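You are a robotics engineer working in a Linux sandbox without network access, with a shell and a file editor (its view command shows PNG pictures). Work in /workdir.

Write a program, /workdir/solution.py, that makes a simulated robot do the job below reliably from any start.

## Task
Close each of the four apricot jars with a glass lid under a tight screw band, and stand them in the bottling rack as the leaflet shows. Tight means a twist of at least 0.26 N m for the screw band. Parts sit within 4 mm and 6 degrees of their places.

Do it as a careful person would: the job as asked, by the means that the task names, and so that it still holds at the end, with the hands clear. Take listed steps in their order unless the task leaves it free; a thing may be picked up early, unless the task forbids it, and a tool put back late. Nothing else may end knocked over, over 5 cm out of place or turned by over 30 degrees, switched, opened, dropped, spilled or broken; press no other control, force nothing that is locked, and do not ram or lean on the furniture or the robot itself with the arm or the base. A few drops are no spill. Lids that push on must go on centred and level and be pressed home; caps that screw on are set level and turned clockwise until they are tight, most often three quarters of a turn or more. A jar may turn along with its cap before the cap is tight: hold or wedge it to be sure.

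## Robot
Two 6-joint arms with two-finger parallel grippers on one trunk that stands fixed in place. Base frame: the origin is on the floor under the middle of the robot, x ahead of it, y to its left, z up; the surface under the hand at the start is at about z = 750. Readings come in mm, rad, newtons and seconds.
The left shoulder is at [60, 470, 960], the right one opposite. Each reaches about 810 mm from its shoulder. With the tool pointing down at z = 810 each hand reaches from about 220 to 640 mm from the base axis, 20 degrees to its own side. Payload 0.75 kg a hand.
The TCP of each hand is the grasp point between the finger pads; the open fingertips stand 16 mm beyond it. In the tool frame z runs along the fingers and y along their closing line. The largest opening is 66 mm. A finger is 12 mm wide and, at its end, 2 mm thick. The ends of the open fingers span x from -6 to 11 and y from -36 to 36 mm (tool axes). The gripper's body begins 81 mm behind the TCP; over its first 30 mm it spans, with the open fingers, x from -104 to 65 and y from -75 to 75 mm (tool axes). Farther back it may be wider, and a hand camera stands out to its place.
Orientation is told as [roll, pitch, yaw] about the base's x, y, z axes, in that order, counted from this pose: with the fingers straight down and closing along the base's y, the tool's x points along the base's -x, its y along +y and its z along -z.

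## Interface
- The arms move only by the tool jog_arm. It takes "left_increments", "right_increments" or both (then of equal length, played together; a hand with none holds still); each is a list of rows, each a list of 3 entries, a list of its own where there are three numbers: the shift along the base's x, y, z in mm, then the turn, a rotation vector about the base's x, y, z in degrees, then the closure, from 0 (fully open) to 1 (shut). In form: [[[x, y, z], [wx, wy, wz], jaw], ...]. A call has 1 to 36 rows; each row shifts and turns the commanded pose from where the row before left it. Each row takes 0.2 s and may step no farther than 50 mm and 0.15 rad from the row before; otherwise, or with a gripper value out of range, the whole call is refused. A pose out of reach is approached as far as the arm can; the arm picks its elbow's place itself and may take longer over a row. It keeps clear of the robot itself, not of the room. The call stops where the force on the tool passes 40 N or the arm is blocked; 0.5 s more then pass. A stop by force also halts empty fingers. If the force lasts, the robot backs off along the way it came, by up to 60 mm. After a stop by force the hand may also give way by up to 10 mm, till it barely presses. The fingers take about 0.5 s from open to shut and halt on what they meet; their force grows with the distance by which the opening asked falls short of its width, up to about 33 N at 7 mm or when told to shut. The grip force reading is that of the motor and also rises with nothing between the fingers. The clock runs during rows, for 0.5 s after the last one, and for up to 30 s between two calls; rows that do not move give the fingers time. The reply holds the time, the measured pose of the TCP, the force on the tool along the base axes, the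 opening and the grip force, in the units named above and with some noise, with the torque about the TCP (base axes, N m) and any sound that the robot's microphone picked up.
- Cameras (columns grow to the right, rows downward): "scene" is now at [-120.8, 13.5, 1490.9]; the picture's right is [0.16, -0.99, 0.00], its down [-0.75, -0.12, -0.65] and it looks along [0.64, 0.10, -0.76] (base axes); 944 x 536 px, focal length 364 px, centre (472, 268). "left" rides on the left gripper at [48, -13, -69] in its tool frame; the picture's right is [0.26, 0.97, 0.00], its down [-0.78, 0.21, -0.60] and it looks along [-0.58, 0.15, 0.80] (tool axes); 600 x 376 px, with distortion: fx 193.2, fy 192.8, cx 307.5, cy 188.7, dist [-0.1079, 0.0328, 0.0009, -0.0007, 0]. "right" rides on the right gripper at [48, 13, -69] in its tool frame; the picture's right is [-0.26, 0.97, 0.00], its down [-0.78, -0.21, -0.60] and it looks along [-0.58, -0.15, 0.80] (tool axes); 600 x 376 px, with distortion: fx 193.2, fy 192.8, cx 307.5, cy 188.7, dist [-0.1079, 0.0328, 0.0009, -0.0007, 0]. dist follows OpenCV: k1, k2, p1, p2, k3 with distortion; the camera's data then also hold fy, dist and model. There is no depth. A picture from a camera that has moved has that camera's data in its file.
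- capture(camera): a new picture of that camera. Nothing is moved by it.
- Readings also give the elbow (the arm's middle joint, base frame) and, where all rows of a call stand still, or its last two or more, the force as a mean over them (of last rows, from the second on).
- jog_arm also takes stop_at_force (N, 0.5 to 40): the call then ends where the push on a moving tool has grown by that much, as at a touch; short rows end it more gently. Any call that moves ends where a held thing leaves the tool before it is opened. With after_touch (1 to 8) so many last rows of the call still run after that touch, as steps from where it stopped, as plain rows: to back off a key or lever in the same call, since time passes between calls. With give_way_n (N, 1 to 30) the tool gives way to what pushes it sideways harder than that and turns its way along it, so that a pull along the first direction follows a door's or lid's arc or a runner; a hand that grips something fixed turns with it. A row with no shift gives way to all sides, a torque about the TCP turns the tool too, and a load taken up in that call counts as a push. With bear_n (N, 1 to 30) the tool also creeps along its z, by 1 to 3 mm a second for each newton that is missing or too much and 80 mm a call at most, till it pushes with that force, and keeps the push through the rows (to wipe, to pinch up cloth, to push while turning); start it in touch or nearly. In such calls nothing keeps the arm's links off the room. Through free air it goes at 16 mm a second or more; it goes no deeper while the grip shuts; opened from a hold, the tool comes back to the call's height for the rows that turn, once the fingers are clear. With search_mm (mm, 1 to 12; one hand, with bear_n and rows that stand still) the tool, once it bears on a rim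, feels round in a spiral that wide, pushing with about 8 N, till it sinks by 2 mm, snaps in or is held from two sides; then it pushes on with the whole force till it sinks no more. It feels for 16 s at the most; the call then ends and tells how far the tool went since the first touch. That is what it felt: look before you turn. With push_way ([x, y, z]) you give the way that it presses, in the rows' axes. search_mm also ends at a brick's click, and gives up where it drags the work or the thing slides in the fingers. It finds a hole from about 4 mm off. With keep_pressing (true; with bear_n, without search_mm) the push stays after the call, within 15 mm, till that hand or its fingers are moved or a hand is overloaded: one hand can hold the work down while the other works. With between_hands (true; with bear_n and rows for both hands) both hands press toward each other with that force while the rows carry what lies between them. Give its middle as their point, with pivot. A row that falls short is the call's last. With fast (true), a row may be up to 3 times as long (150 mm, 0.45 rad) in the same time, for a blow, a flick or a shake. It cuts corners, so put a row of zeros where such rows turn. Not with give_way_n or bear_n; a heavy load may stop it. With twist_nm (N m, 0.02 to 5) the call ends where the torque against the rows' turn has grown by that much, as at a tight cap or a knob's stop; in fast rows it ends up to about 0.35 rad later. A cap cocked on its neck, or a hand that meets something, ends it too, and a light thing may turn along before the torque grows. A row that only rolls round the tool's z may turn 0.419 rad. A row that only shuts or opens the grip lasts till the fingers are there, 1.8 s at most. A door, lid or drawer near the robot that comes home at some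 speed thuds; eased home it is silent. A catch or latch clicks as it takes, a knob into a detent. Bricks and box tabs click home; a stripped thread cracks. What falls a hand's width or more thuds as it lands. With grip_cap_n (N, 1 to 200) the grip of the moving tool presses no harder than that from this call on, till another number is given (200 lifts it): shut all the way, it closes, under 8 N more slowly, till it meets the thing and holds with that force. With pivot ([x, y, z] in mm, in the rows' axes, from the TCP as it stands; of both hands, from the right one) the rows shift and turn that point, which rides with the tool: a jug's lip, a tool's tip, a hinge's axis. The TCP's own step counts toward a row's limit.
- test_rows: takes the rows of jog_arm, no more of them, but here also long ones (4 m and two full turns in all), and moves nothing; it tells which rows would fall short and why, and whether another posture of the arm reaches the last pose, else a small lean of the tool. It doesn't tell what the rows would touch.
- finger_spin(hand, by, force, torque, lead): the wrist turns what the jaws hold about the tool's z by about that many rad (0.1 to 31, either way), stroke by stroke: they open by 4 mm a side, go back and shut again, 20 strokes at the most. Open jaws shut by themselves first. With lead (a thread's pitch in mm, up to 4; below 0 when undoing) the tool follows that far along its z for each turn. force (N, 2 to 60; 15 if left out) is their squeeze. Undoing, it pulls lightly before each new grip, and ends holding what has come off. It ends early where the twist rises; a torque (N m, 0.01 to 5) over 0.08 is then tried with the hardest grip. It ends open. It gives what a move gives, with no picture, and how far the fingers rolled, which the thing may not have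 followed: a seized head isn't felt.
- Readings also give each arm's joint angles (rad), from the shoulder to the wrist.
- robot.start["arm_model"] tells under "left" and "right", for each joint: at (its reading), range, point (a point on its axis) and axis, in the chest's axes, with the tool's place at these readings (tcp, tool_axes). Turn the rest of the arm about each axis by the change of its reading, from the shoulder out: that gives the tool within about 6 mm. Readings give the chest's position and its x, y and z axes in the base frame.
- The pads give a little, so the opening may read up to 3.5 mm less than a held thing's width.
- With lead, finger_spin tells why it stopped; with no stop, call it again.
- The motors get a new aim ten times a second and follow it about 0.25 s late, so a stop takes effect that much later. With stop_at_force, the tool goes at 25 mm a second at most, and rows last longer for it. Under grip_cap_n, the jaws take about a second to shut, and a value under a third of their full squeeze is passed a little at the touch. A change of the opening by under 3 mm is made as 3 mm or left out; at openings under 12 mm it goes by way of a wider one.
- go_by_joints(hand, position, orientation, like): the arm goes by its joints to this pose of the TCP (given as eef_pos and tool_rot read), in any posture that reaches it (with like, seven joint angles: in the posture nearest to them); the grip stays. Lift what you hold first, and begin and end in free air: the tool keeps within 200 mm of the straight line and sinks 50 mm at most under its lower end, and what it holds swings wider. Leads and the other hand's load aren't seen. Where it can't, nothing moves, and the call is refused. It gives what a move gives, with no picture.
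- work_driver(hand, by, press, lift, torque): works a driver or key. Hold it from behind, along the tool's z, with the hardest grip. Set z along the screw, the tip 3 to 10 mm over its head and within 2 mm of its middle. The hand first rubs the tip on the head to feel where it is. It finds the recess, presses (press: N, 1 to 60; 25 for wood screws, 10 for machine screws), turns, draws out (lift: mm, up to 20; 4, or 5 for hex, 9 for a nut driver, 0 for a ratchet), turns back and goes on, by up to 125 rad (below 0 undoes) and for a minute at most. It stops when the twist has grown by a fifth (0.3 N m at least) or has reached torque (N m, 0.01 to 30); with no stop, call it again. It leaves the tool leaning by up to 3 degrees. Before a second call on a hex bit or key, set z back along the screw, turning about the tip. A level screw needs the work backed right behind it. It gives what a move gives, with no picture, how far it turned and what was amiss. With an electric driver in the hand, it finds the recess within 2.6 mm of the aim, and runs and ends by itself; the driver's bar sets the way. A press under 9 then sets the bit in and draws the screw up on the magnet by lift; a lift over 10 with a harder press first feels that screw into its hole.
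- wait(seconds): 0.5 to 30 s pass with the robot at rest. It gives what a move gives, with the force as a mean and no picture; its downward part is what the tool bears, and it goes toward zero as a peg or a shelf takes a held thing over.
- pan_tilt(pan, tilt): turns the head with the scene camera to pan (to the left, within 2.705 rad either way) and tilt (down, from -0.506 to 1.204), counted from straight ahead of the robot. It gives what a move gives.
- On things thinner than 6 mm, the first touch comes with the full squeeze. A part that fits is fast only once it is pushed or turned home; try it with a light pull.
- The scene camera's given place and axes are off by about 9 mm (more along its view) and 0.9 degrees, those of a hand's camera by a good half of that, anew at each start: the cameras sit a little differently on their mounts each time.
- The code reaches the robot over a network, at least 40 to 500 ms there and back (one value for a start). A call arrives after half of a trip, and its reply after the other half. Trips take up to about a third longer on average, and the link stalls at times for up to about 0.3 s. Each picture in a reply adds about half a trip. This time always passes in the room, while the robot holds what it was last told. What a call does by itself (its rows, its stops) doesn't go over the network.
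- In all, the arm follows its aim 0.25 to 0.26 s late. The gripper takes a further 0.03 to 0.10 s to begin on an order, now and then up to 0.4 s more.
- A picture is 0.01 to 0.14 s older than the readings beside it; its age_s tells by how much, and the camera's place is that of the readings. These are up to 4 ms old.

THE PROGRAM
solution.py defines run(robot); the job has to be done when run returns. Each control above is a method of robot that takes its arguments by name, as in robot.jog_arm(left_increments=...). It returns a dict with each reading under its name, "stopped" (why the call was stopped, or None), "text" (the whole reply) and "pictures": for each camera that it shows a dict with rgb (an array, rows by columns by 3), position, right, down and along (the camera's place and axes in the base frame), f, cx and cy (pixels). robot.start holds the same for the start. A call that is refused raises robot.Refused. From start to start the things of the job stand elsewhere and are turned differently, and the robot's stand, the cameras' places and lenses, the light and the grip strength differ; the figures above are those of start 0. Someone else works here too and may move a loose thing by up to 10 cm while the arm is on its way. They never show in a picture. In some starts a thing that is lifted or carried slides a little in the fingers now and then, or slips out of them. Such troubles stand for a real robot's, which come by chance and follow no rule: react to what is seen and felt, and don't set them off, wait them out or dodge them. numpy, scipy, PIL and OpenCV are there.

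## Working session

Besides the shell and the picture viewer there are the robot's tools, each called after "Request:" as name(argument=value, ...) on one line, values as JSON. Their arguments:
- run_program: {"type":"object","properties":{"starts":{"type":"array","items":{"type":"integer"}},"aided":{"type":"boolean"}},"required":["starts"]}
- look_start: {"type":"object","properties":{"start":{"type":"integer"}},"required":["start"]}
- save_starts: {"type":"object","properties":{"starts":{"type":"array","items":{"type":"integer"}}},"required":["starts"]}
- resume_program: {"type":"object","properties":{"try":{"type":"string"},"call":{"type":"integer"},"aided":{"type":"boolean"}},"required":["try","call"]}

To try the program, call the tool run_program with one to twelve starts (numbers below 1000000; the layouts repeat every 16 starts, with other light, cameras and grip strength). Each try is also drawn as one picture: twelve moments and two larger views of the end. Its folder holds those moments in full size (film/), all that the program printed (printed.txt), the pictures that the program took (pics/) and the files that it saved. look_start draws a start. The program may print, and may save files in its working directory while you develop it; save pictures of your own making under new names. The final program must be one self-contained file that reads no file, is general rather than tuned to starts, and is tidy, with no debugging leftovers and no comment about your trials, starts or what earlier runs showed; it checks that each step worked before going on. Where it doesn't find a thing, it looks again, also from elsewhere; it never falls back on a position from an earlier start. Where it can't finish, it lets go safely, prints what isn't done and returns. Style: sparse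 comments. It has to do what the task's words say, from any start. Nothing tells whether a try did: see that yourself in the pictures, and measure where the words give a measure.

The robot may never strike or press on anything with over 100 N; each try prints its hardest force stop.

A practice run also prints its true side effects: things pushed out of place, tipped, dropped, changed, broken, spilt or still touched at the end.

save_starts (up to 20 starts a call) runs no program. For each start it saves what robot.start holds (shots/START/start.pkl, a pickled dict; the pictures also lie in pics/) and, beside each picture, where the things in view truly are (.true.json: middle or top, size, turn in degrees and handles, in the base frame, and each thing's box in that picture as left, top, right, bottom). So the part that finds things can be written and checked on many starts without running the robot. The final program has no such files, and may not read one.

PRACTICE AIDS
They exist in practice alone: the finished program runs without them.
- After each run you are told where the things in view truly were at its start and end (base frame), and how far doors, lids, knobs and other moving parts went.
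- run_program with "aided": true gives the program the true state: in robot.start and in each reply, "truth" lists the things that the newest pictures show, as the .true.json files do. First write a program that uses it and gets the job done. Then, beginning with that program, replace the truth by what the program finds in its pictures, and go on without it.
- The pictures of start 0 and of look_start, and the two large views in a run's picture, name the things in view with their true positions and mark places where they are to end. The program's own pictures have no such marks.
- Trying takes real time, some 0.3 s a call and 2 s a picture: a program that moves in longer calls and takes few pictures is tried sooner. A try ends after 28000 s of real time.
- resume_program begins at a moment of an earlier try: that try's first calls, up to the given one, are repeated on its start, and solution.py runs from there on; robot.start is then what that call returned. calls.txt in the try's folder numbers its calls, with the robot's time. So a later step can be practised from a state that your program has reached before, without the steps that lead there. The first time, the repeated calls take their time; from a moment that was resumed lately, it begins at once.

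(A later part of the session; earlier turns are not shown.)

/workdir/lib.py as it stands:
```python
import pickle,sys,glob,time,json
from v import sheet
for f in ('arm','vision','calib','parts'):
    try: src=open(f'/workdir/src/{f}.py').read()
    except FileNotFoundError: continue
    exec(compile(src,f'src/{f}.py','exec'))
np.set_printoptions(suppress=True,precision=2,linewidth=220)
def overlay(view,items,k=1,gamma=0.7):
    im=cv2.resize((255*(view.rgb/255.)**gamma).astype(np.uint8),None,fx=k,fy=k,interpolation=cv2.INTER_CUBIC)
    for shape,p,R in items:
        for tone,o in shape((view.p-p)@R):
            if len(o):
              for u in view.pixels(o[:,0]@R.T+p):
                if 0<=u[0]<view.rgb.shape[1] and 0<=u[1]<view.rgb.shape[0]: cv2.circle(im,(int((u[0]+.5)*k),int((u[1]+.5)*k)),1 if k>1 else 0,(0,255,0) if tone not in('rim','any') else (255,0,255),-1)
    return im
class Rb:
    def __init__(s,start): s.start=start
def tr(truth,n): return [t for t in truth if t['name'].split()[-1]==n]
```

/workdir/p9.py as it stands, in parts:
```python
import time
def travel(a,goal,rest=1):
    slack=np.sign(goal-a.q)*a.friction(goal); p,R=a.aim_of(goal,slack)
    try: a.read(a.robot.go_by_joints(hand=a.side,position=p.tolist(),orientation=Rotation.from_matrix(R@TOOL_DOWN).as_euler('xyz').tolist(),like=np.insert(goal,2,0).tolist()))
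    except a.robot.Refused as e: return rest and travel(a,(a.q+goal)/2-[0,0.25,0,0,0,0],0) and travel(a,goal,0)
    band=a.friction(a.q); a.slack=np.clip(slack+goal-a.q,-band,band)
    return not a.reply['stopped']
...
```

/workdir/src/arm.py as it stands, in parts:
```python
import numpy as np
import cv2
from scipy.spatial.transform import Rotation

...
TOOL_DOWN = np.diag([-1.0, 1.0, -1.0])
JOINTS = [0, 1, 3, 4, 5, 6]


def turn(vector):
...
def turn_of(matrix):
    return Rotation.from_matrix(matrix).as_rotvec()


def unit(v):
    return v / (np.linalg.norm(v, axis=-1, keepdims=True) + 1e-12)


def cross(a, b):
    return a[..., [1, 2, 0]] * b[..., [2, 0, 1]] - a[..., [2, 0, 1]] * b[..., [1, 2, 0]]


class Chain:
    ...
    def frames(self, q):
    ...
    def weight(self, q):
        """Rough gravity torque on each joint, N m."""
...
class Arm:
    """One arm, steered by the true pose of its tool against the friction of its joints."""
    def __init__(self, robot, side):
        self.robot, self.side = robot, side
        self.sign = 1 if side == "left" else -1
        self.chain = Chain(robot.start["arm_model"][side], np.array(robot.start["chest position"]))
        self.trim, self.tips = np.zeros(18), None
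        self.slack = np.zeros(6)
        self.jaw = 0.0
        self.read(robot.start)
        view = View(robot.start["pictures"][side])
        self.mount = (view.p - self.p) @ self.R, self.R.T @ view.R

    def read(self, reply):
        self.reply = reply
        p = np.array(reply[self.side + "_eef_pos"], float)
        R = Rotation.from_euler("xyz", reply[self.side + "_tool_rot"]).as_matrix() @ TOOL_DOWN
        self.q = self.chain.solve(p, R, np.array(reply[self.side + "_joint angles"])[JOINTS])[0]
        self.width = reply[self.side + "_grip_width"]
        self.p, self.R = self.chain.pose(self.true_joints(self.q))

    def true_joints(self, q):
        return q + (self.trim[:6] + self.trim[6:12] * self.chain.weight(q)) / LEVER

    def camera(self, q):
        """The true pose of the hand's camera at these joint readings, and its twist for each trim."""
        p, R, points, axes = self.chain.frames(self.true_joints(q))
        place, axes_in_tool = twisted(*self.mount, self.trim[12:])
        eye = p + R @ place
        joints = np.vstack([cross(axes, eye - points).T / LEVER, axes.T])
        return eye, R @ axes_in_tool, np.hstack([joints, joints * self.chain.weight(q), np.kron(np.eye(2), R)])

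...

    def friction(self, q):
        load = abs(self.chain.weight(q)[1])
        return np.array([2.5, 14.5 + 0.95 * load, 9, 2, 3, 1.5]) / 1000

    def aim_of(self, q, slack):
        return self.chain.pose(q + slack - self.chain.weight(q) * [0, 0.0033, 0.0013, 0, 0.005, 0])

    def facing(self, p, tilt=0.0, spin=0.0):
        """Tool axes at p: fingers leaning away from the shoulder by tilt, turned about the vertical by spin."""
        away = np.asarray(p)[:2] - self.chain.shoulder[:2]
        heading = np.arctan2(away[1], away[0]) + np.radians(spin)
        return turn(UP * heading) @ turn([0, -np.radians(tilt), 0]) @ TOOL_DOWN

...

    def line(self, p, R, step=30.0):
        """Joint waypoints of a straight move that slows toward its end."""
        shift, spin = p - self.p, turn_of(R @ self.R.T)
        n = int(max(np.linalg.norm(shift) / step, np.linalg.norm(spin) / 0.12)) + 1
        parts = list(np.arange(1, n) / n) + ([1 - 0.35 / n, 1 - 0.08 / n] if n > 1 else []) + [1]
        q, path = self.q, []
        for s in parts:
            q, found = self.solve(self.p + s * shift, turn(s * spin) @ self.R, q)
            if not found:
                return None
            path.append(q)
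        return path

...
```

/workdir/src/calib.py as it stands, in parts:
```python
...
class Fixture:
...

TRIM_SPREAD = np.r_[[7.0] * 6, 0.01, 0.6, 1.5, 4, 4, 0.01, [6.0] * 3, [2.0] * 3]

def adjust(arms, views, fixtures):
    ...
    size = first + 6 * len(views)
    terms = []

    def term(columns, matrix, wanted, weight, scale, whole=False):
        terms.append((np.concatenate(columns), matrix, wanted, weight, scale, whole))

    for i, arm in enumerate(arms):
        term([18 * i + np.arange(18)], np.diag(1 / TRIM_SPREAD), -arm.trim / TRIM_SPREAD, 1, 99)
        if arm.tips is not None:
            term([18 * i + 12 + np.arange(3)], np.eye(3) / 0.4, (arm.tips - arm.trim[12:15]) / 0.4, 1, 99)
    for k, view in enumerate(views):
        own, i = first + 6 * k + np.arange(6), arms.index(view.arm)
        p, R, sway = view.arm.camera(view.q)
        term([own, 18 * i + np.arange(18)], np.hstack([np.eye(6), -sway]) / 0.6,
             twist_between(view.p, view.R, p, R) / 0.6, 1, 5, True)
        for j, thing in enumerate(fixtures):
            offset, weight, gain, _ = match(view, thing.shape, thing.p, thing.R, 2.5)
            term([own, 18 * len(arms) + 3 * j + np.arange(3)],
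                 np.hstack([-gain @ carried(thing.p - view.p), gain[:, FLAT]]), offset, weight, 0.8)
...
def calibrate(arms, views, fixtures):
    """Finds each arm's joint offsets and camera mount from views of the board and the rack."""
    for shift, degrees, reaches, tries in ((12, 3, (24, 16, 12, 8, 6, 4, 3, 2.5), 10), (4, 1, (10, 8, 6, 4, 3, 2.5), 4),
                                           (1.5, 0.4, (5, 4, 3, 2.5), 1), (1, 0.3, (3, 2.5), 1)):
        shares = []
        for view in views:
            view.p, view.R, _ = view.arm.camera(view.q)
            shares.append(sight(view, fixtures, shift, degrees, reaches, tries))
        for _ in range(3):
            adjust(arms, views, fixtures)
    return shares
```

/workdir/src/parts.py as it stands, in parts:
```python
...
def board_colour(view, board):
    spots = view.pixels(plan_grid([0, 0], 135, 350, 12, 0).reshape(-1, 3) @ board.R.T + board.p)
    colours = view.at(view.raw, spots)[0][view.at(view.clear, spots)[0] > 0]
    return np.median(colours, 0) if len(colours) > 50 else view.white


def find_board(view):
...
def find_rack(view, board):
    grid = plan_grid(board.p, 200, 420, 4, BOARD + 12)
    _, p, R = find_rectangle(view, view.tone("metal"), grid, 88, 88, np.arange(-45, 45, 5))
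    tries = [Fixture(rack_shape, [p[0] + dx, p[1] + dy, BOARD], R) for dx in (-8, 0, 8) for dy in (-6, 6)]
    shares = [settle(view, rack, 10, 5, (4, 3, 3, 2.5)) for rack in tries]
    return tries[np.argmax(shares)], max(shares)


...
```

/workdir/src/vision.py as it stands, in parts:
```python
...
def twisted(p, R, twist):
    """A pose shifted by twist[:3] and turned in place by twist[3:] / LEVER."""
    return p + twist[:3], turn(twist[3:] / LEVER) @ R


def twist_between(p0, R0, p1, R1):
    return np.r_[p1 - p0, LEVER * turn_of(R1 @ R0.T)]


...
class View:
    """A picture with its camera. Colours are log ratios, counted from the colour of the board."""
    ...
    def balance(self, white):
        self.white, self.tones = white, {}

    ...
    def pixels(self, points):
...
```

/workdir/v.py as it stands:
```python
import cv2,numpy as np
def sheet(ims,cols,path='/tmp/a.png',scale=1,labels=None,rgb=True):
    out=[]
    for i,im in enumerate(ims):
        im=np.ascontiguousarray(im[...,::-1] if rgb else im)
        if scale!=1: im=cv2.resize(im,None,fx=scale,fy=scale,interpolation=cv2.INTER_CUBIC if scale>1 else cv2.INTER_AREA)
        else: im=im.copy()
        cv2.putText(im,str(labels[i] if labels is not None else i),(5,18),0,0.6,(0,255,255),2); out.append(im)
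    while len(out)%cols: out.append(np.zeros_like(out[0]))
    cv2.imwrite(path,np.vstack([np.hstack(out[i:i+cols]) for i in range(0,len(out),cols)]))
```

View /tmp/a.png

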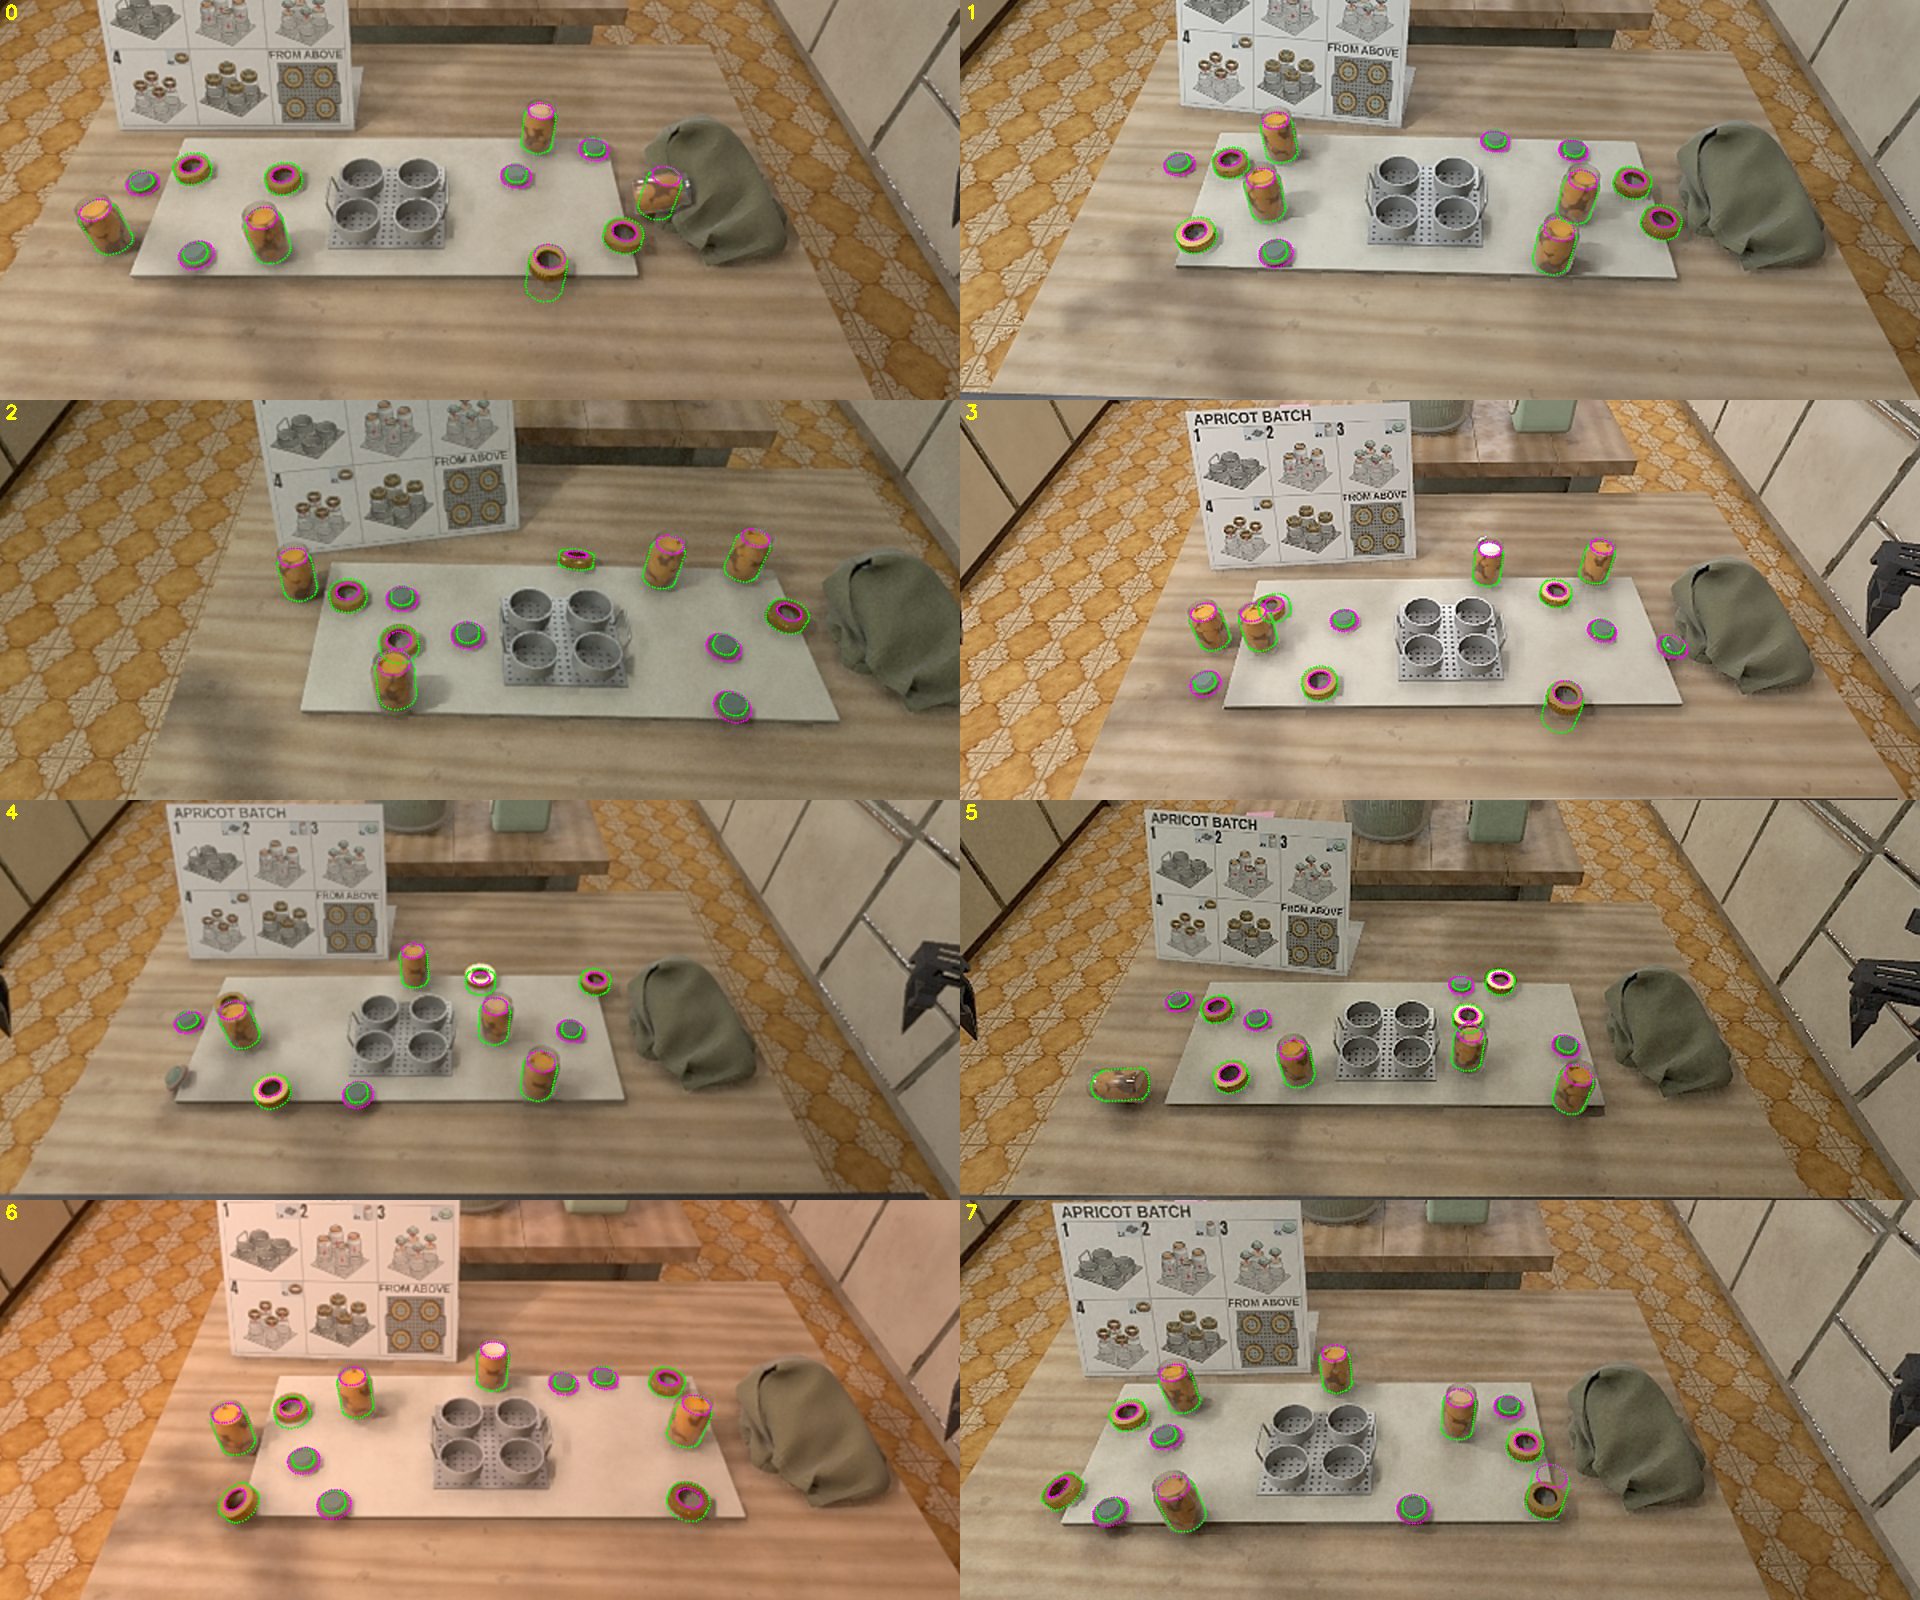

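```bash
cd /workdir; python3 - <<'E'
s=open('src/arm.py').read()
s=s.replace("import numpy as np\nimport cv2\nfrom scipy.spatial.transform import Rotation","import time\n\nimport cv2\nimport numpy as np\nfrom scipy.spatial import cKDTree\nfrom scipy.spatial.transform import Rotation")
s=s.replace("self.trim, self.tips = np.zeros(18), None\n","self.trim = np.zeros(12)\n        self.white = np.array([5, 0.04, 0.12])\n")
s=s.replace("""        self.p, self.R = self.chain.pose(self.true_joints(self.q))

    def true_joints(self, q):
        return q + (self.trim[:6] + self.trim[6:12] * self.chain.weight(q)) / LEVER
""","""        self.p, self.R = self.pose(self.q)

    def pose(self, q):
        return self.chain.pose(q + self.trim[:6] / LEVER)
""")
a=s.index("        p, R, points, axes = self.chain.frames(self.true_joints(q))"); b=s.index("    def friction(")
s=s[:a]+'''        p, R, points, axes = self.chain.frames(q + self.trim[:6] / LEVER)
        place, axes_in_tool = twisted(*self.mount, self.trim[6:])
        eye = p + R @ place
        joints = np.vstack([cross(axes, eye - points).T / LEVER, axes.T])
        return eye, R @ axes_in_tool, np.hstack([joints, np.kron(np.eye(2), R)])

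    def view_of(self, picture):
        view = View(picture)
        R = view.R @ self.mount[1].T
        view.arm, view.q = self, self.chain.solve(view.p - R @ self.mount[0], R, self.q)[0]
        view.balance(self.white)
        self.locate(view)
        return view

    def locate(self, view):
        """Gives a view its camera's true pose and masks the fingers in it."""
        view.p, view.R, _ = self.camera(view.q)
        view.clear[:] = 1
        p, R = self.pose(view.q)
        for side in (-1, 1):
            corners = view.pixels((FINGER_OUTLINE + [0, self.width / 2, 0]) * [1, side, 1] @ R.T + p)
            rays = corners[[0, 2]] + 900 * unit(corners[4:] - corners[[0, 2]])
            cv2.fillConvexPoly(view.clear, cv2.convexHull(np.int32(np.vstack([corners[:4], rays]))), 0)

    def look(self):
        time.sleep(0.25)
        return self.view_of(self.robot.capture(camera=self.side)["pictures"][self.side])

    def solve(self, p, R, seed):
        offset = self.trim[:6] / LEVER
        q, found = self.chain.solve(p, R, seed + offset)
        return q - offset, found and q[2] > 0.25

    def posture(self, p, R):
        """Joint readings for a pose with the forearm rolled as little as may be, or None."""
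        away, ahead = p - self.chain.shoulder, R[:, 2] - R[:, 0]
        heading = np.arctan2(away[1], away[0])
        spin = (np.arctan2(ahead[1], ahead[0]) - heading + np.pi) % (2 * np.pi) - np.pi
        for bend in (1.0, -0.7):
            q, found = self.solve(p, R, np.array([-self.sign * heading, 0.5, 1.2, 0, bend, self.sign * 0.92 * spin]))
            if found and abs(q[3]) < 1.4:
                return q
        return None

'''+s[b:]
s=s.replace('''    def line(self''','''    def swing(self, goal):
        """Goes straight through joint space."""
        slack = np.sign(goal - self.q) * self.friction(goal)
        p, R = self.aim_of(goal, slack)
        angles = Rotation.from_matrix(R @ TOOL_DOWN).as_euler("xyz")
        try:
            self.read(self.robot.go_by_joints(hand=self.side, position=p.tolist(), orientation=angles.tolist(),
                                              like=np.insert(goal, 2, 0).tolist()))
        except self.robot.Refused:
            return False
        band = self.friction(self.q)
        self.slack = np.clip(slack + goal - self.q, -band, band)
        return not self.reply["stopped"]

    def line(self''')
s=s.replace("JOINTS = [0, 1, 3, 4, 5, 6]\n","JOINTS = [0, 1, 3, 4, 5, 6]\nFINGER_OUTLINE = np.array([(9, 4, 18), (9, -1, 18), (-8, -1, 18), (-8, 4, 18), (20, 20, -25), (-22, -1, -35)], float)\n")
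open('src/arm.py','w').write(s)
s=open('src/calib.py').read()
s=s.replace("TRIM_SPREAD = np.r_[[7.0] * 6, 0.01, 0.6, 1.5, 4, 4, 0.01, [6.0] * 3, [2.0] * 3]","TRIM_SPREAD = np.array([4, 2, 2, 8, 8, 8, 7, 5, 7, 2, 2, 2.0])")
s=s.replace('''        if arm.tips is not None:
            term([18 * i + 12 + np.arange(3)], np.eye(3) / 0.4, (arm.tips - arm.trim[12:15]) / 0.4, 1, 99)
''','')
s=s.replace("18","12")
s=s.replace("            view.p, view.R, _ = view.arm.camera(view.q)\n            shares","            view.arm.locate(view)\n            view.balance(np.r_[board_colour(view, fixtures[0])[0], view.arm.white[1:]])\n            shares")
s=s.replace('''        shares = []
''','''        shares = []
        for arm in arms:
            arm.white = np.median([board_colour(view, fixtures[0]) for view in views if view.arm is arm], 0)
''')
open('src/calib.py','w').write(s)
E
cat > tcal.py <<'E'
from lib import *
USE=range(11)
def load(run,seed=0):
    D=pickle.load(open(run+'/cal.pkl','rb')); rb=Rb(dict(D['start'],pictures=D['first']))
    arms=[Arm(rb,'left'),Arm(rb,'right')]; views=[]; rest=[]
    B=np.array(tr(D['start']['truth'],'board')[0]['centre'])+[0,0,6.]
    v=View(D['scene']); board,sh=find_board(v); rack,sr=find_rack(v,board); fx=[board,rack]
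    for a in arms:
        for i,v in enumerate([v for v in D['views'] if v['side']==a.side]):
            a.q=v['q']; (views if i in USE else rest).append(a.view_of(v['pic']))
    return D,arms,views,rest,fx,B
if __name__=='__main__':
  for s in sys.argv[1:]:
    D,arms,views,rest,fx,B=load(f'runs/017_start{s}'); t=time.time(); e0=fx[0].p-B
    sh=calibrate(arms,views,fx)
    print(s,'t%.1f'%(time.time()-t),'board err',e0[:2].round(),(fx[0].p-B)[:2],np.degrees(turn_of(fx[0].R))[2].round(2),'rack',(fx[1].p-fx[0].p)@fx[0].R,np.degrees(turn_of(fx[1].R@fx[0].R.T))[2].round(2))
    for a in arms:
        vs=[v for v in views if v.arm is a]
        E=np.array([twist_between(v.p,v.R,*a.camera(v.q)[:2]) for v in vs]); print('  ',a.trim.round(1),'miss %.1f %.1f'%(np.linalg.norm(E,axis=1).mean(),np.linalg.norm(E,axis=1).max()),'share %.2f'%np.mean([x for x,v in zip(sh,views) if v.arm is a]))
    for v in rest: v.arm.locate(v); v.balance(v.arm.white)
    sheet([overlay(v,[(f.shape,f.p,f.R) for f in fx])//(2-v.clear[...,None]) for v in (views[0],views[4],views[-1])],3)
    pickle.dump((arms,views+rest,fx,B,D['truth']),open(f'/tmp/cal{s}.pkl','wb'))
E
(python3 tcal.py 36 37 39 38 &  python3 tcal.py 42 45 12 2; wait)
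```

```text
36 t7.7 board err [15. 10.] [ 1.2  -6.03] -0.45 rack [-14.71  -0.1    0.  ] -0.09
   [-1.6 -0.8 -0.4 11.2 -3.1  0.1  0.6  8.  -3.8  0.9 -0.4 -0.3] miss 0.8 1.3 share 0.66
   [-4.3 -1.1  0.9  5.1  3.9 -0.3 -2.2  2.  -2.6 -0.9  0.2 -0.1] miss 0.7 1.2 share 0.73
37 t7.9 board err [ 20. -10.] [2.52 2.48] 0.31 rack [-14.29  -0.07  -0.  ] -0.0
   [ -3.2  -1.1   0.7   7.3  -0.4  -5.1  10.    4.1 -11.   -1.2   1.6   0.1] miss 0.7 1.3 share 0.60
   [ 2.4 -0.5  0.3 -4.1 -7.1 -8.9  2.7  5.3 -8.   0.4  0.2 -0.8] miss 0.7 1.4 share 0.69
39 t7.6 board err [-10.  -5.] [-3.86 -4.77] -0.47 rack [-14.61  -0.02  -0.  ] 0.03
   [ 3.7 -0.6 -0.  -3.1 -2.2 -2.3  7.  -6.9 -7.4  0.7 -0.9  0.4] miss 0.7 1.2 share 0.68
   [-0.3  0.8 -0.2 -3.7  6.4 -3.5  2.7  6.  -3.5  1.1  0.2 -0.4] miss 0.7 1.4 share 0.69
38 t7.8 board err [0. 0.] [-0.67 -1.64] -0.17 rack [-14.12   0.42   0.  ] -0.13
   [  2.6   0.5   0.1  -4.8  -2.6  13.6 -10.2   4.1   8.1  -0.9  -0.6  -0.9] miss 0.7 1.3 share 0.65
   [-0.3  0.9 -0.9 -2.9  3.3 -1.6  7.3 -0.6 -1.1  2.2  0.9 -0. ] miss 0.8 1.3 share 0.62
42 t8.2 board err [-5. -5.] [3.91 2.27] 0.48 rack [-14.9    0.24   0.  ] -0.03
   [ -0.7  -0.4  -2.1   0.6   2.1 -13.7   4.1   0.7  -5.1   0.2   1.1   0.8] miss 0.9 1.4 share 0.57
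   [ 0.9  0.2 -0.4  0.  -6.4 -2.7  7.4 -2.3 -7.   0.3 -0.6 -0. ] miss 0.6 1.1 share 0.62
45 t8.1 board err [-15.   5.] [2.58 2.11] 0.74 rack [-14.45   0.25   0.  ] 0.02
   [-2.7 -1.4  0.3  4.7  1.1 -6.8 -6.9  3.4  6.2 -1.2 -0.4  0.3] miss 1.0 1.5 share 0.69
   [  9.1   1.5  -3.  -18.9  -6.5   5.    9.3   3.   -4.6   2.3   1.2   0.2] miss 0.8 1.5 share 0.68
12 t7.7 board err [-15.  -5.] [2.02 4.15] 0.35 rack [-14.42   0.15  -0.  ] 0.03
   [ 1.2 -0.5 -0.1 -5.7  1.3  2.2  1.1 -1.7 -3.9  2.5  0.  -0.1] miss 0.7 1.2 share 0.58
   [-2.5 -0.3  0.7 10.8 -6.2  3.7 -2.5  3.9 -1.1 -1.2  0.3  0.1] miss 0.9 1.3 share 0.65
2 t7.6 board err [-35.   5.] [-3.2   2.92] 0.2 rack [-14.82   0.28   0.  ] -0.05
   [  3.4   0.    0.9 -10.8   2.7   8.2  -2.9  -1.1   6.2  -0.8   0.2  -0.5] miss 0.9 1.4 share 0.61
   [  2.8  -0.4  -0.3  -2.3  -1.5 -12.4  -0.6  -1.3   2.1  -2.   -0.6  -0.7] miss 0.8 1.3 share 0.70
```

View /tmp/a.png

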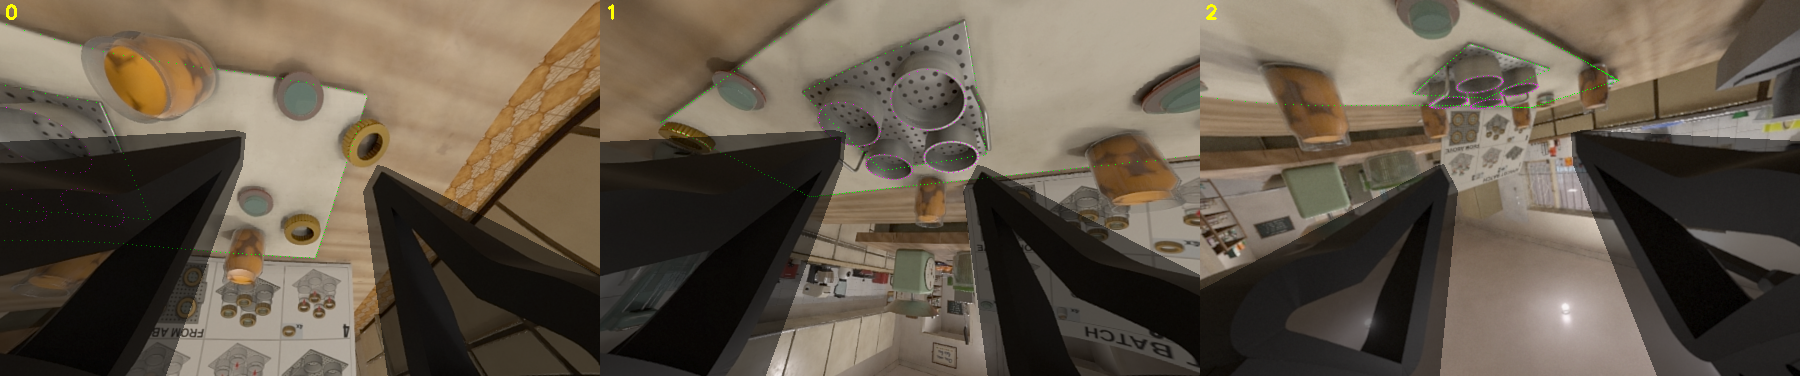

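```bash
cd /workdir; python3 - <<'E'
from lib import *
D=pickle.load(open('runs/017_start37/cal.pkl','rb')); rb=Rb(dict(D['start'],pictures=D['first'])); a=Arm(rb,'left')
p,R,P,A=a.chain.frames(np.array([0,.5,1.2,0,1,0])); print((P-p)@R, a.chain.shoulder)
for q3 in (0.04,0.25,0.4): print(q3,np.linalg.norm(a.chain.frames(np.array([0,.5,q3,0,1,0]))[2][4]-a.chain.shoulder))
t=time.time()
for i in range(20): a.posture(np.array([500,300,800.]),a.facing([500,300,800.],20,i*5))
print((time.time()-t)/20)
E
```

```text
[[ 550.46    0.41 -190.49]
 [ 529.91    0.4  -233.87]
 [ 252.22    0.17 -362.02]
 [  83.99    0.1  -253.89]
 [  -0.12   -0.03 -199.72]
 [   0.02   -0.04  -95.01]] [ 60.  470.2 959.9]
0.04 604.0193098646092
0.25 605.643169051646
0.4 602.7172390085392
0.0008520603179931641
```

```bash
cd /workdir; cat p8.py; sed -n 1,200p src/parts.py | sed -n '/^def find_parts/,$p'
```

```text
def extra(o): return [l[:200] for l in o['text'].split('\n') if not any(l.startswith(k) for k in ('clock','left_','right_','chest','head','left joints','right joints'))]
def run(robot):
    a,b=cal0(robot); J=np.array([420,106,846.]); a.jaw=1; b.jaw=1; a.slack=a.friction(a.q)*[0,1,0,0,0,0]
    robot.capture(camera='left')
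    def roll(deg,n=1,**k):
        z=Rotation.from_euler('xyz',a.reply['left_tool_rot']).as_matrix()@TOOL_DOWN[:,2]
        a.jog([[[0,0,0],(z*deg).tolist(),a.jaw]]*n,**k)
    def say(t):
        b.read(a.reply); o=a.reply
        print('%-8s'%t,a.p,'w%.1f'%a.width,'Fz%.0f'%o['left_wrist_force'][2],'Tz%.2f/%.2f'%(o['left_wrist_torque'][2],o['right_wrist_torque'][2]),st(a,J,('jar','band')),b.p,'q%.0f'%np.degrees(a.q[5]),extra(o) or '')
    b.grip(66); b.jog([[[4,-2,-5],[0,0,0],0]]); b.grip(0); a.read(b.reply); say('held')
    a.grip(66); a.move(a.p+[0,0,2],within=1); a.move(a.p+[0,0,-2]); a.grip(0); say('regrip')
    tot=0
    for stroke in range(7):
        a.jog([[[0,0,-5],[0,0,0],1]])
        for k in range(6):
            roll(20,1); tot+=20
            if k in(2,5) or tot>480: say('turn%d'%tot)
            if abs(a.reply['left_wrist_torque'][2])>0.9: break
        else:
            a.jog([[[0,0,4.5],[0,0,0],1]]);a.grip(66); roll(-20,6); say('back'); a.grip(0); continue
        break
    robot.capture(camera='left');robot.capture(camera='right')
    a.grip(66); say('open')
```

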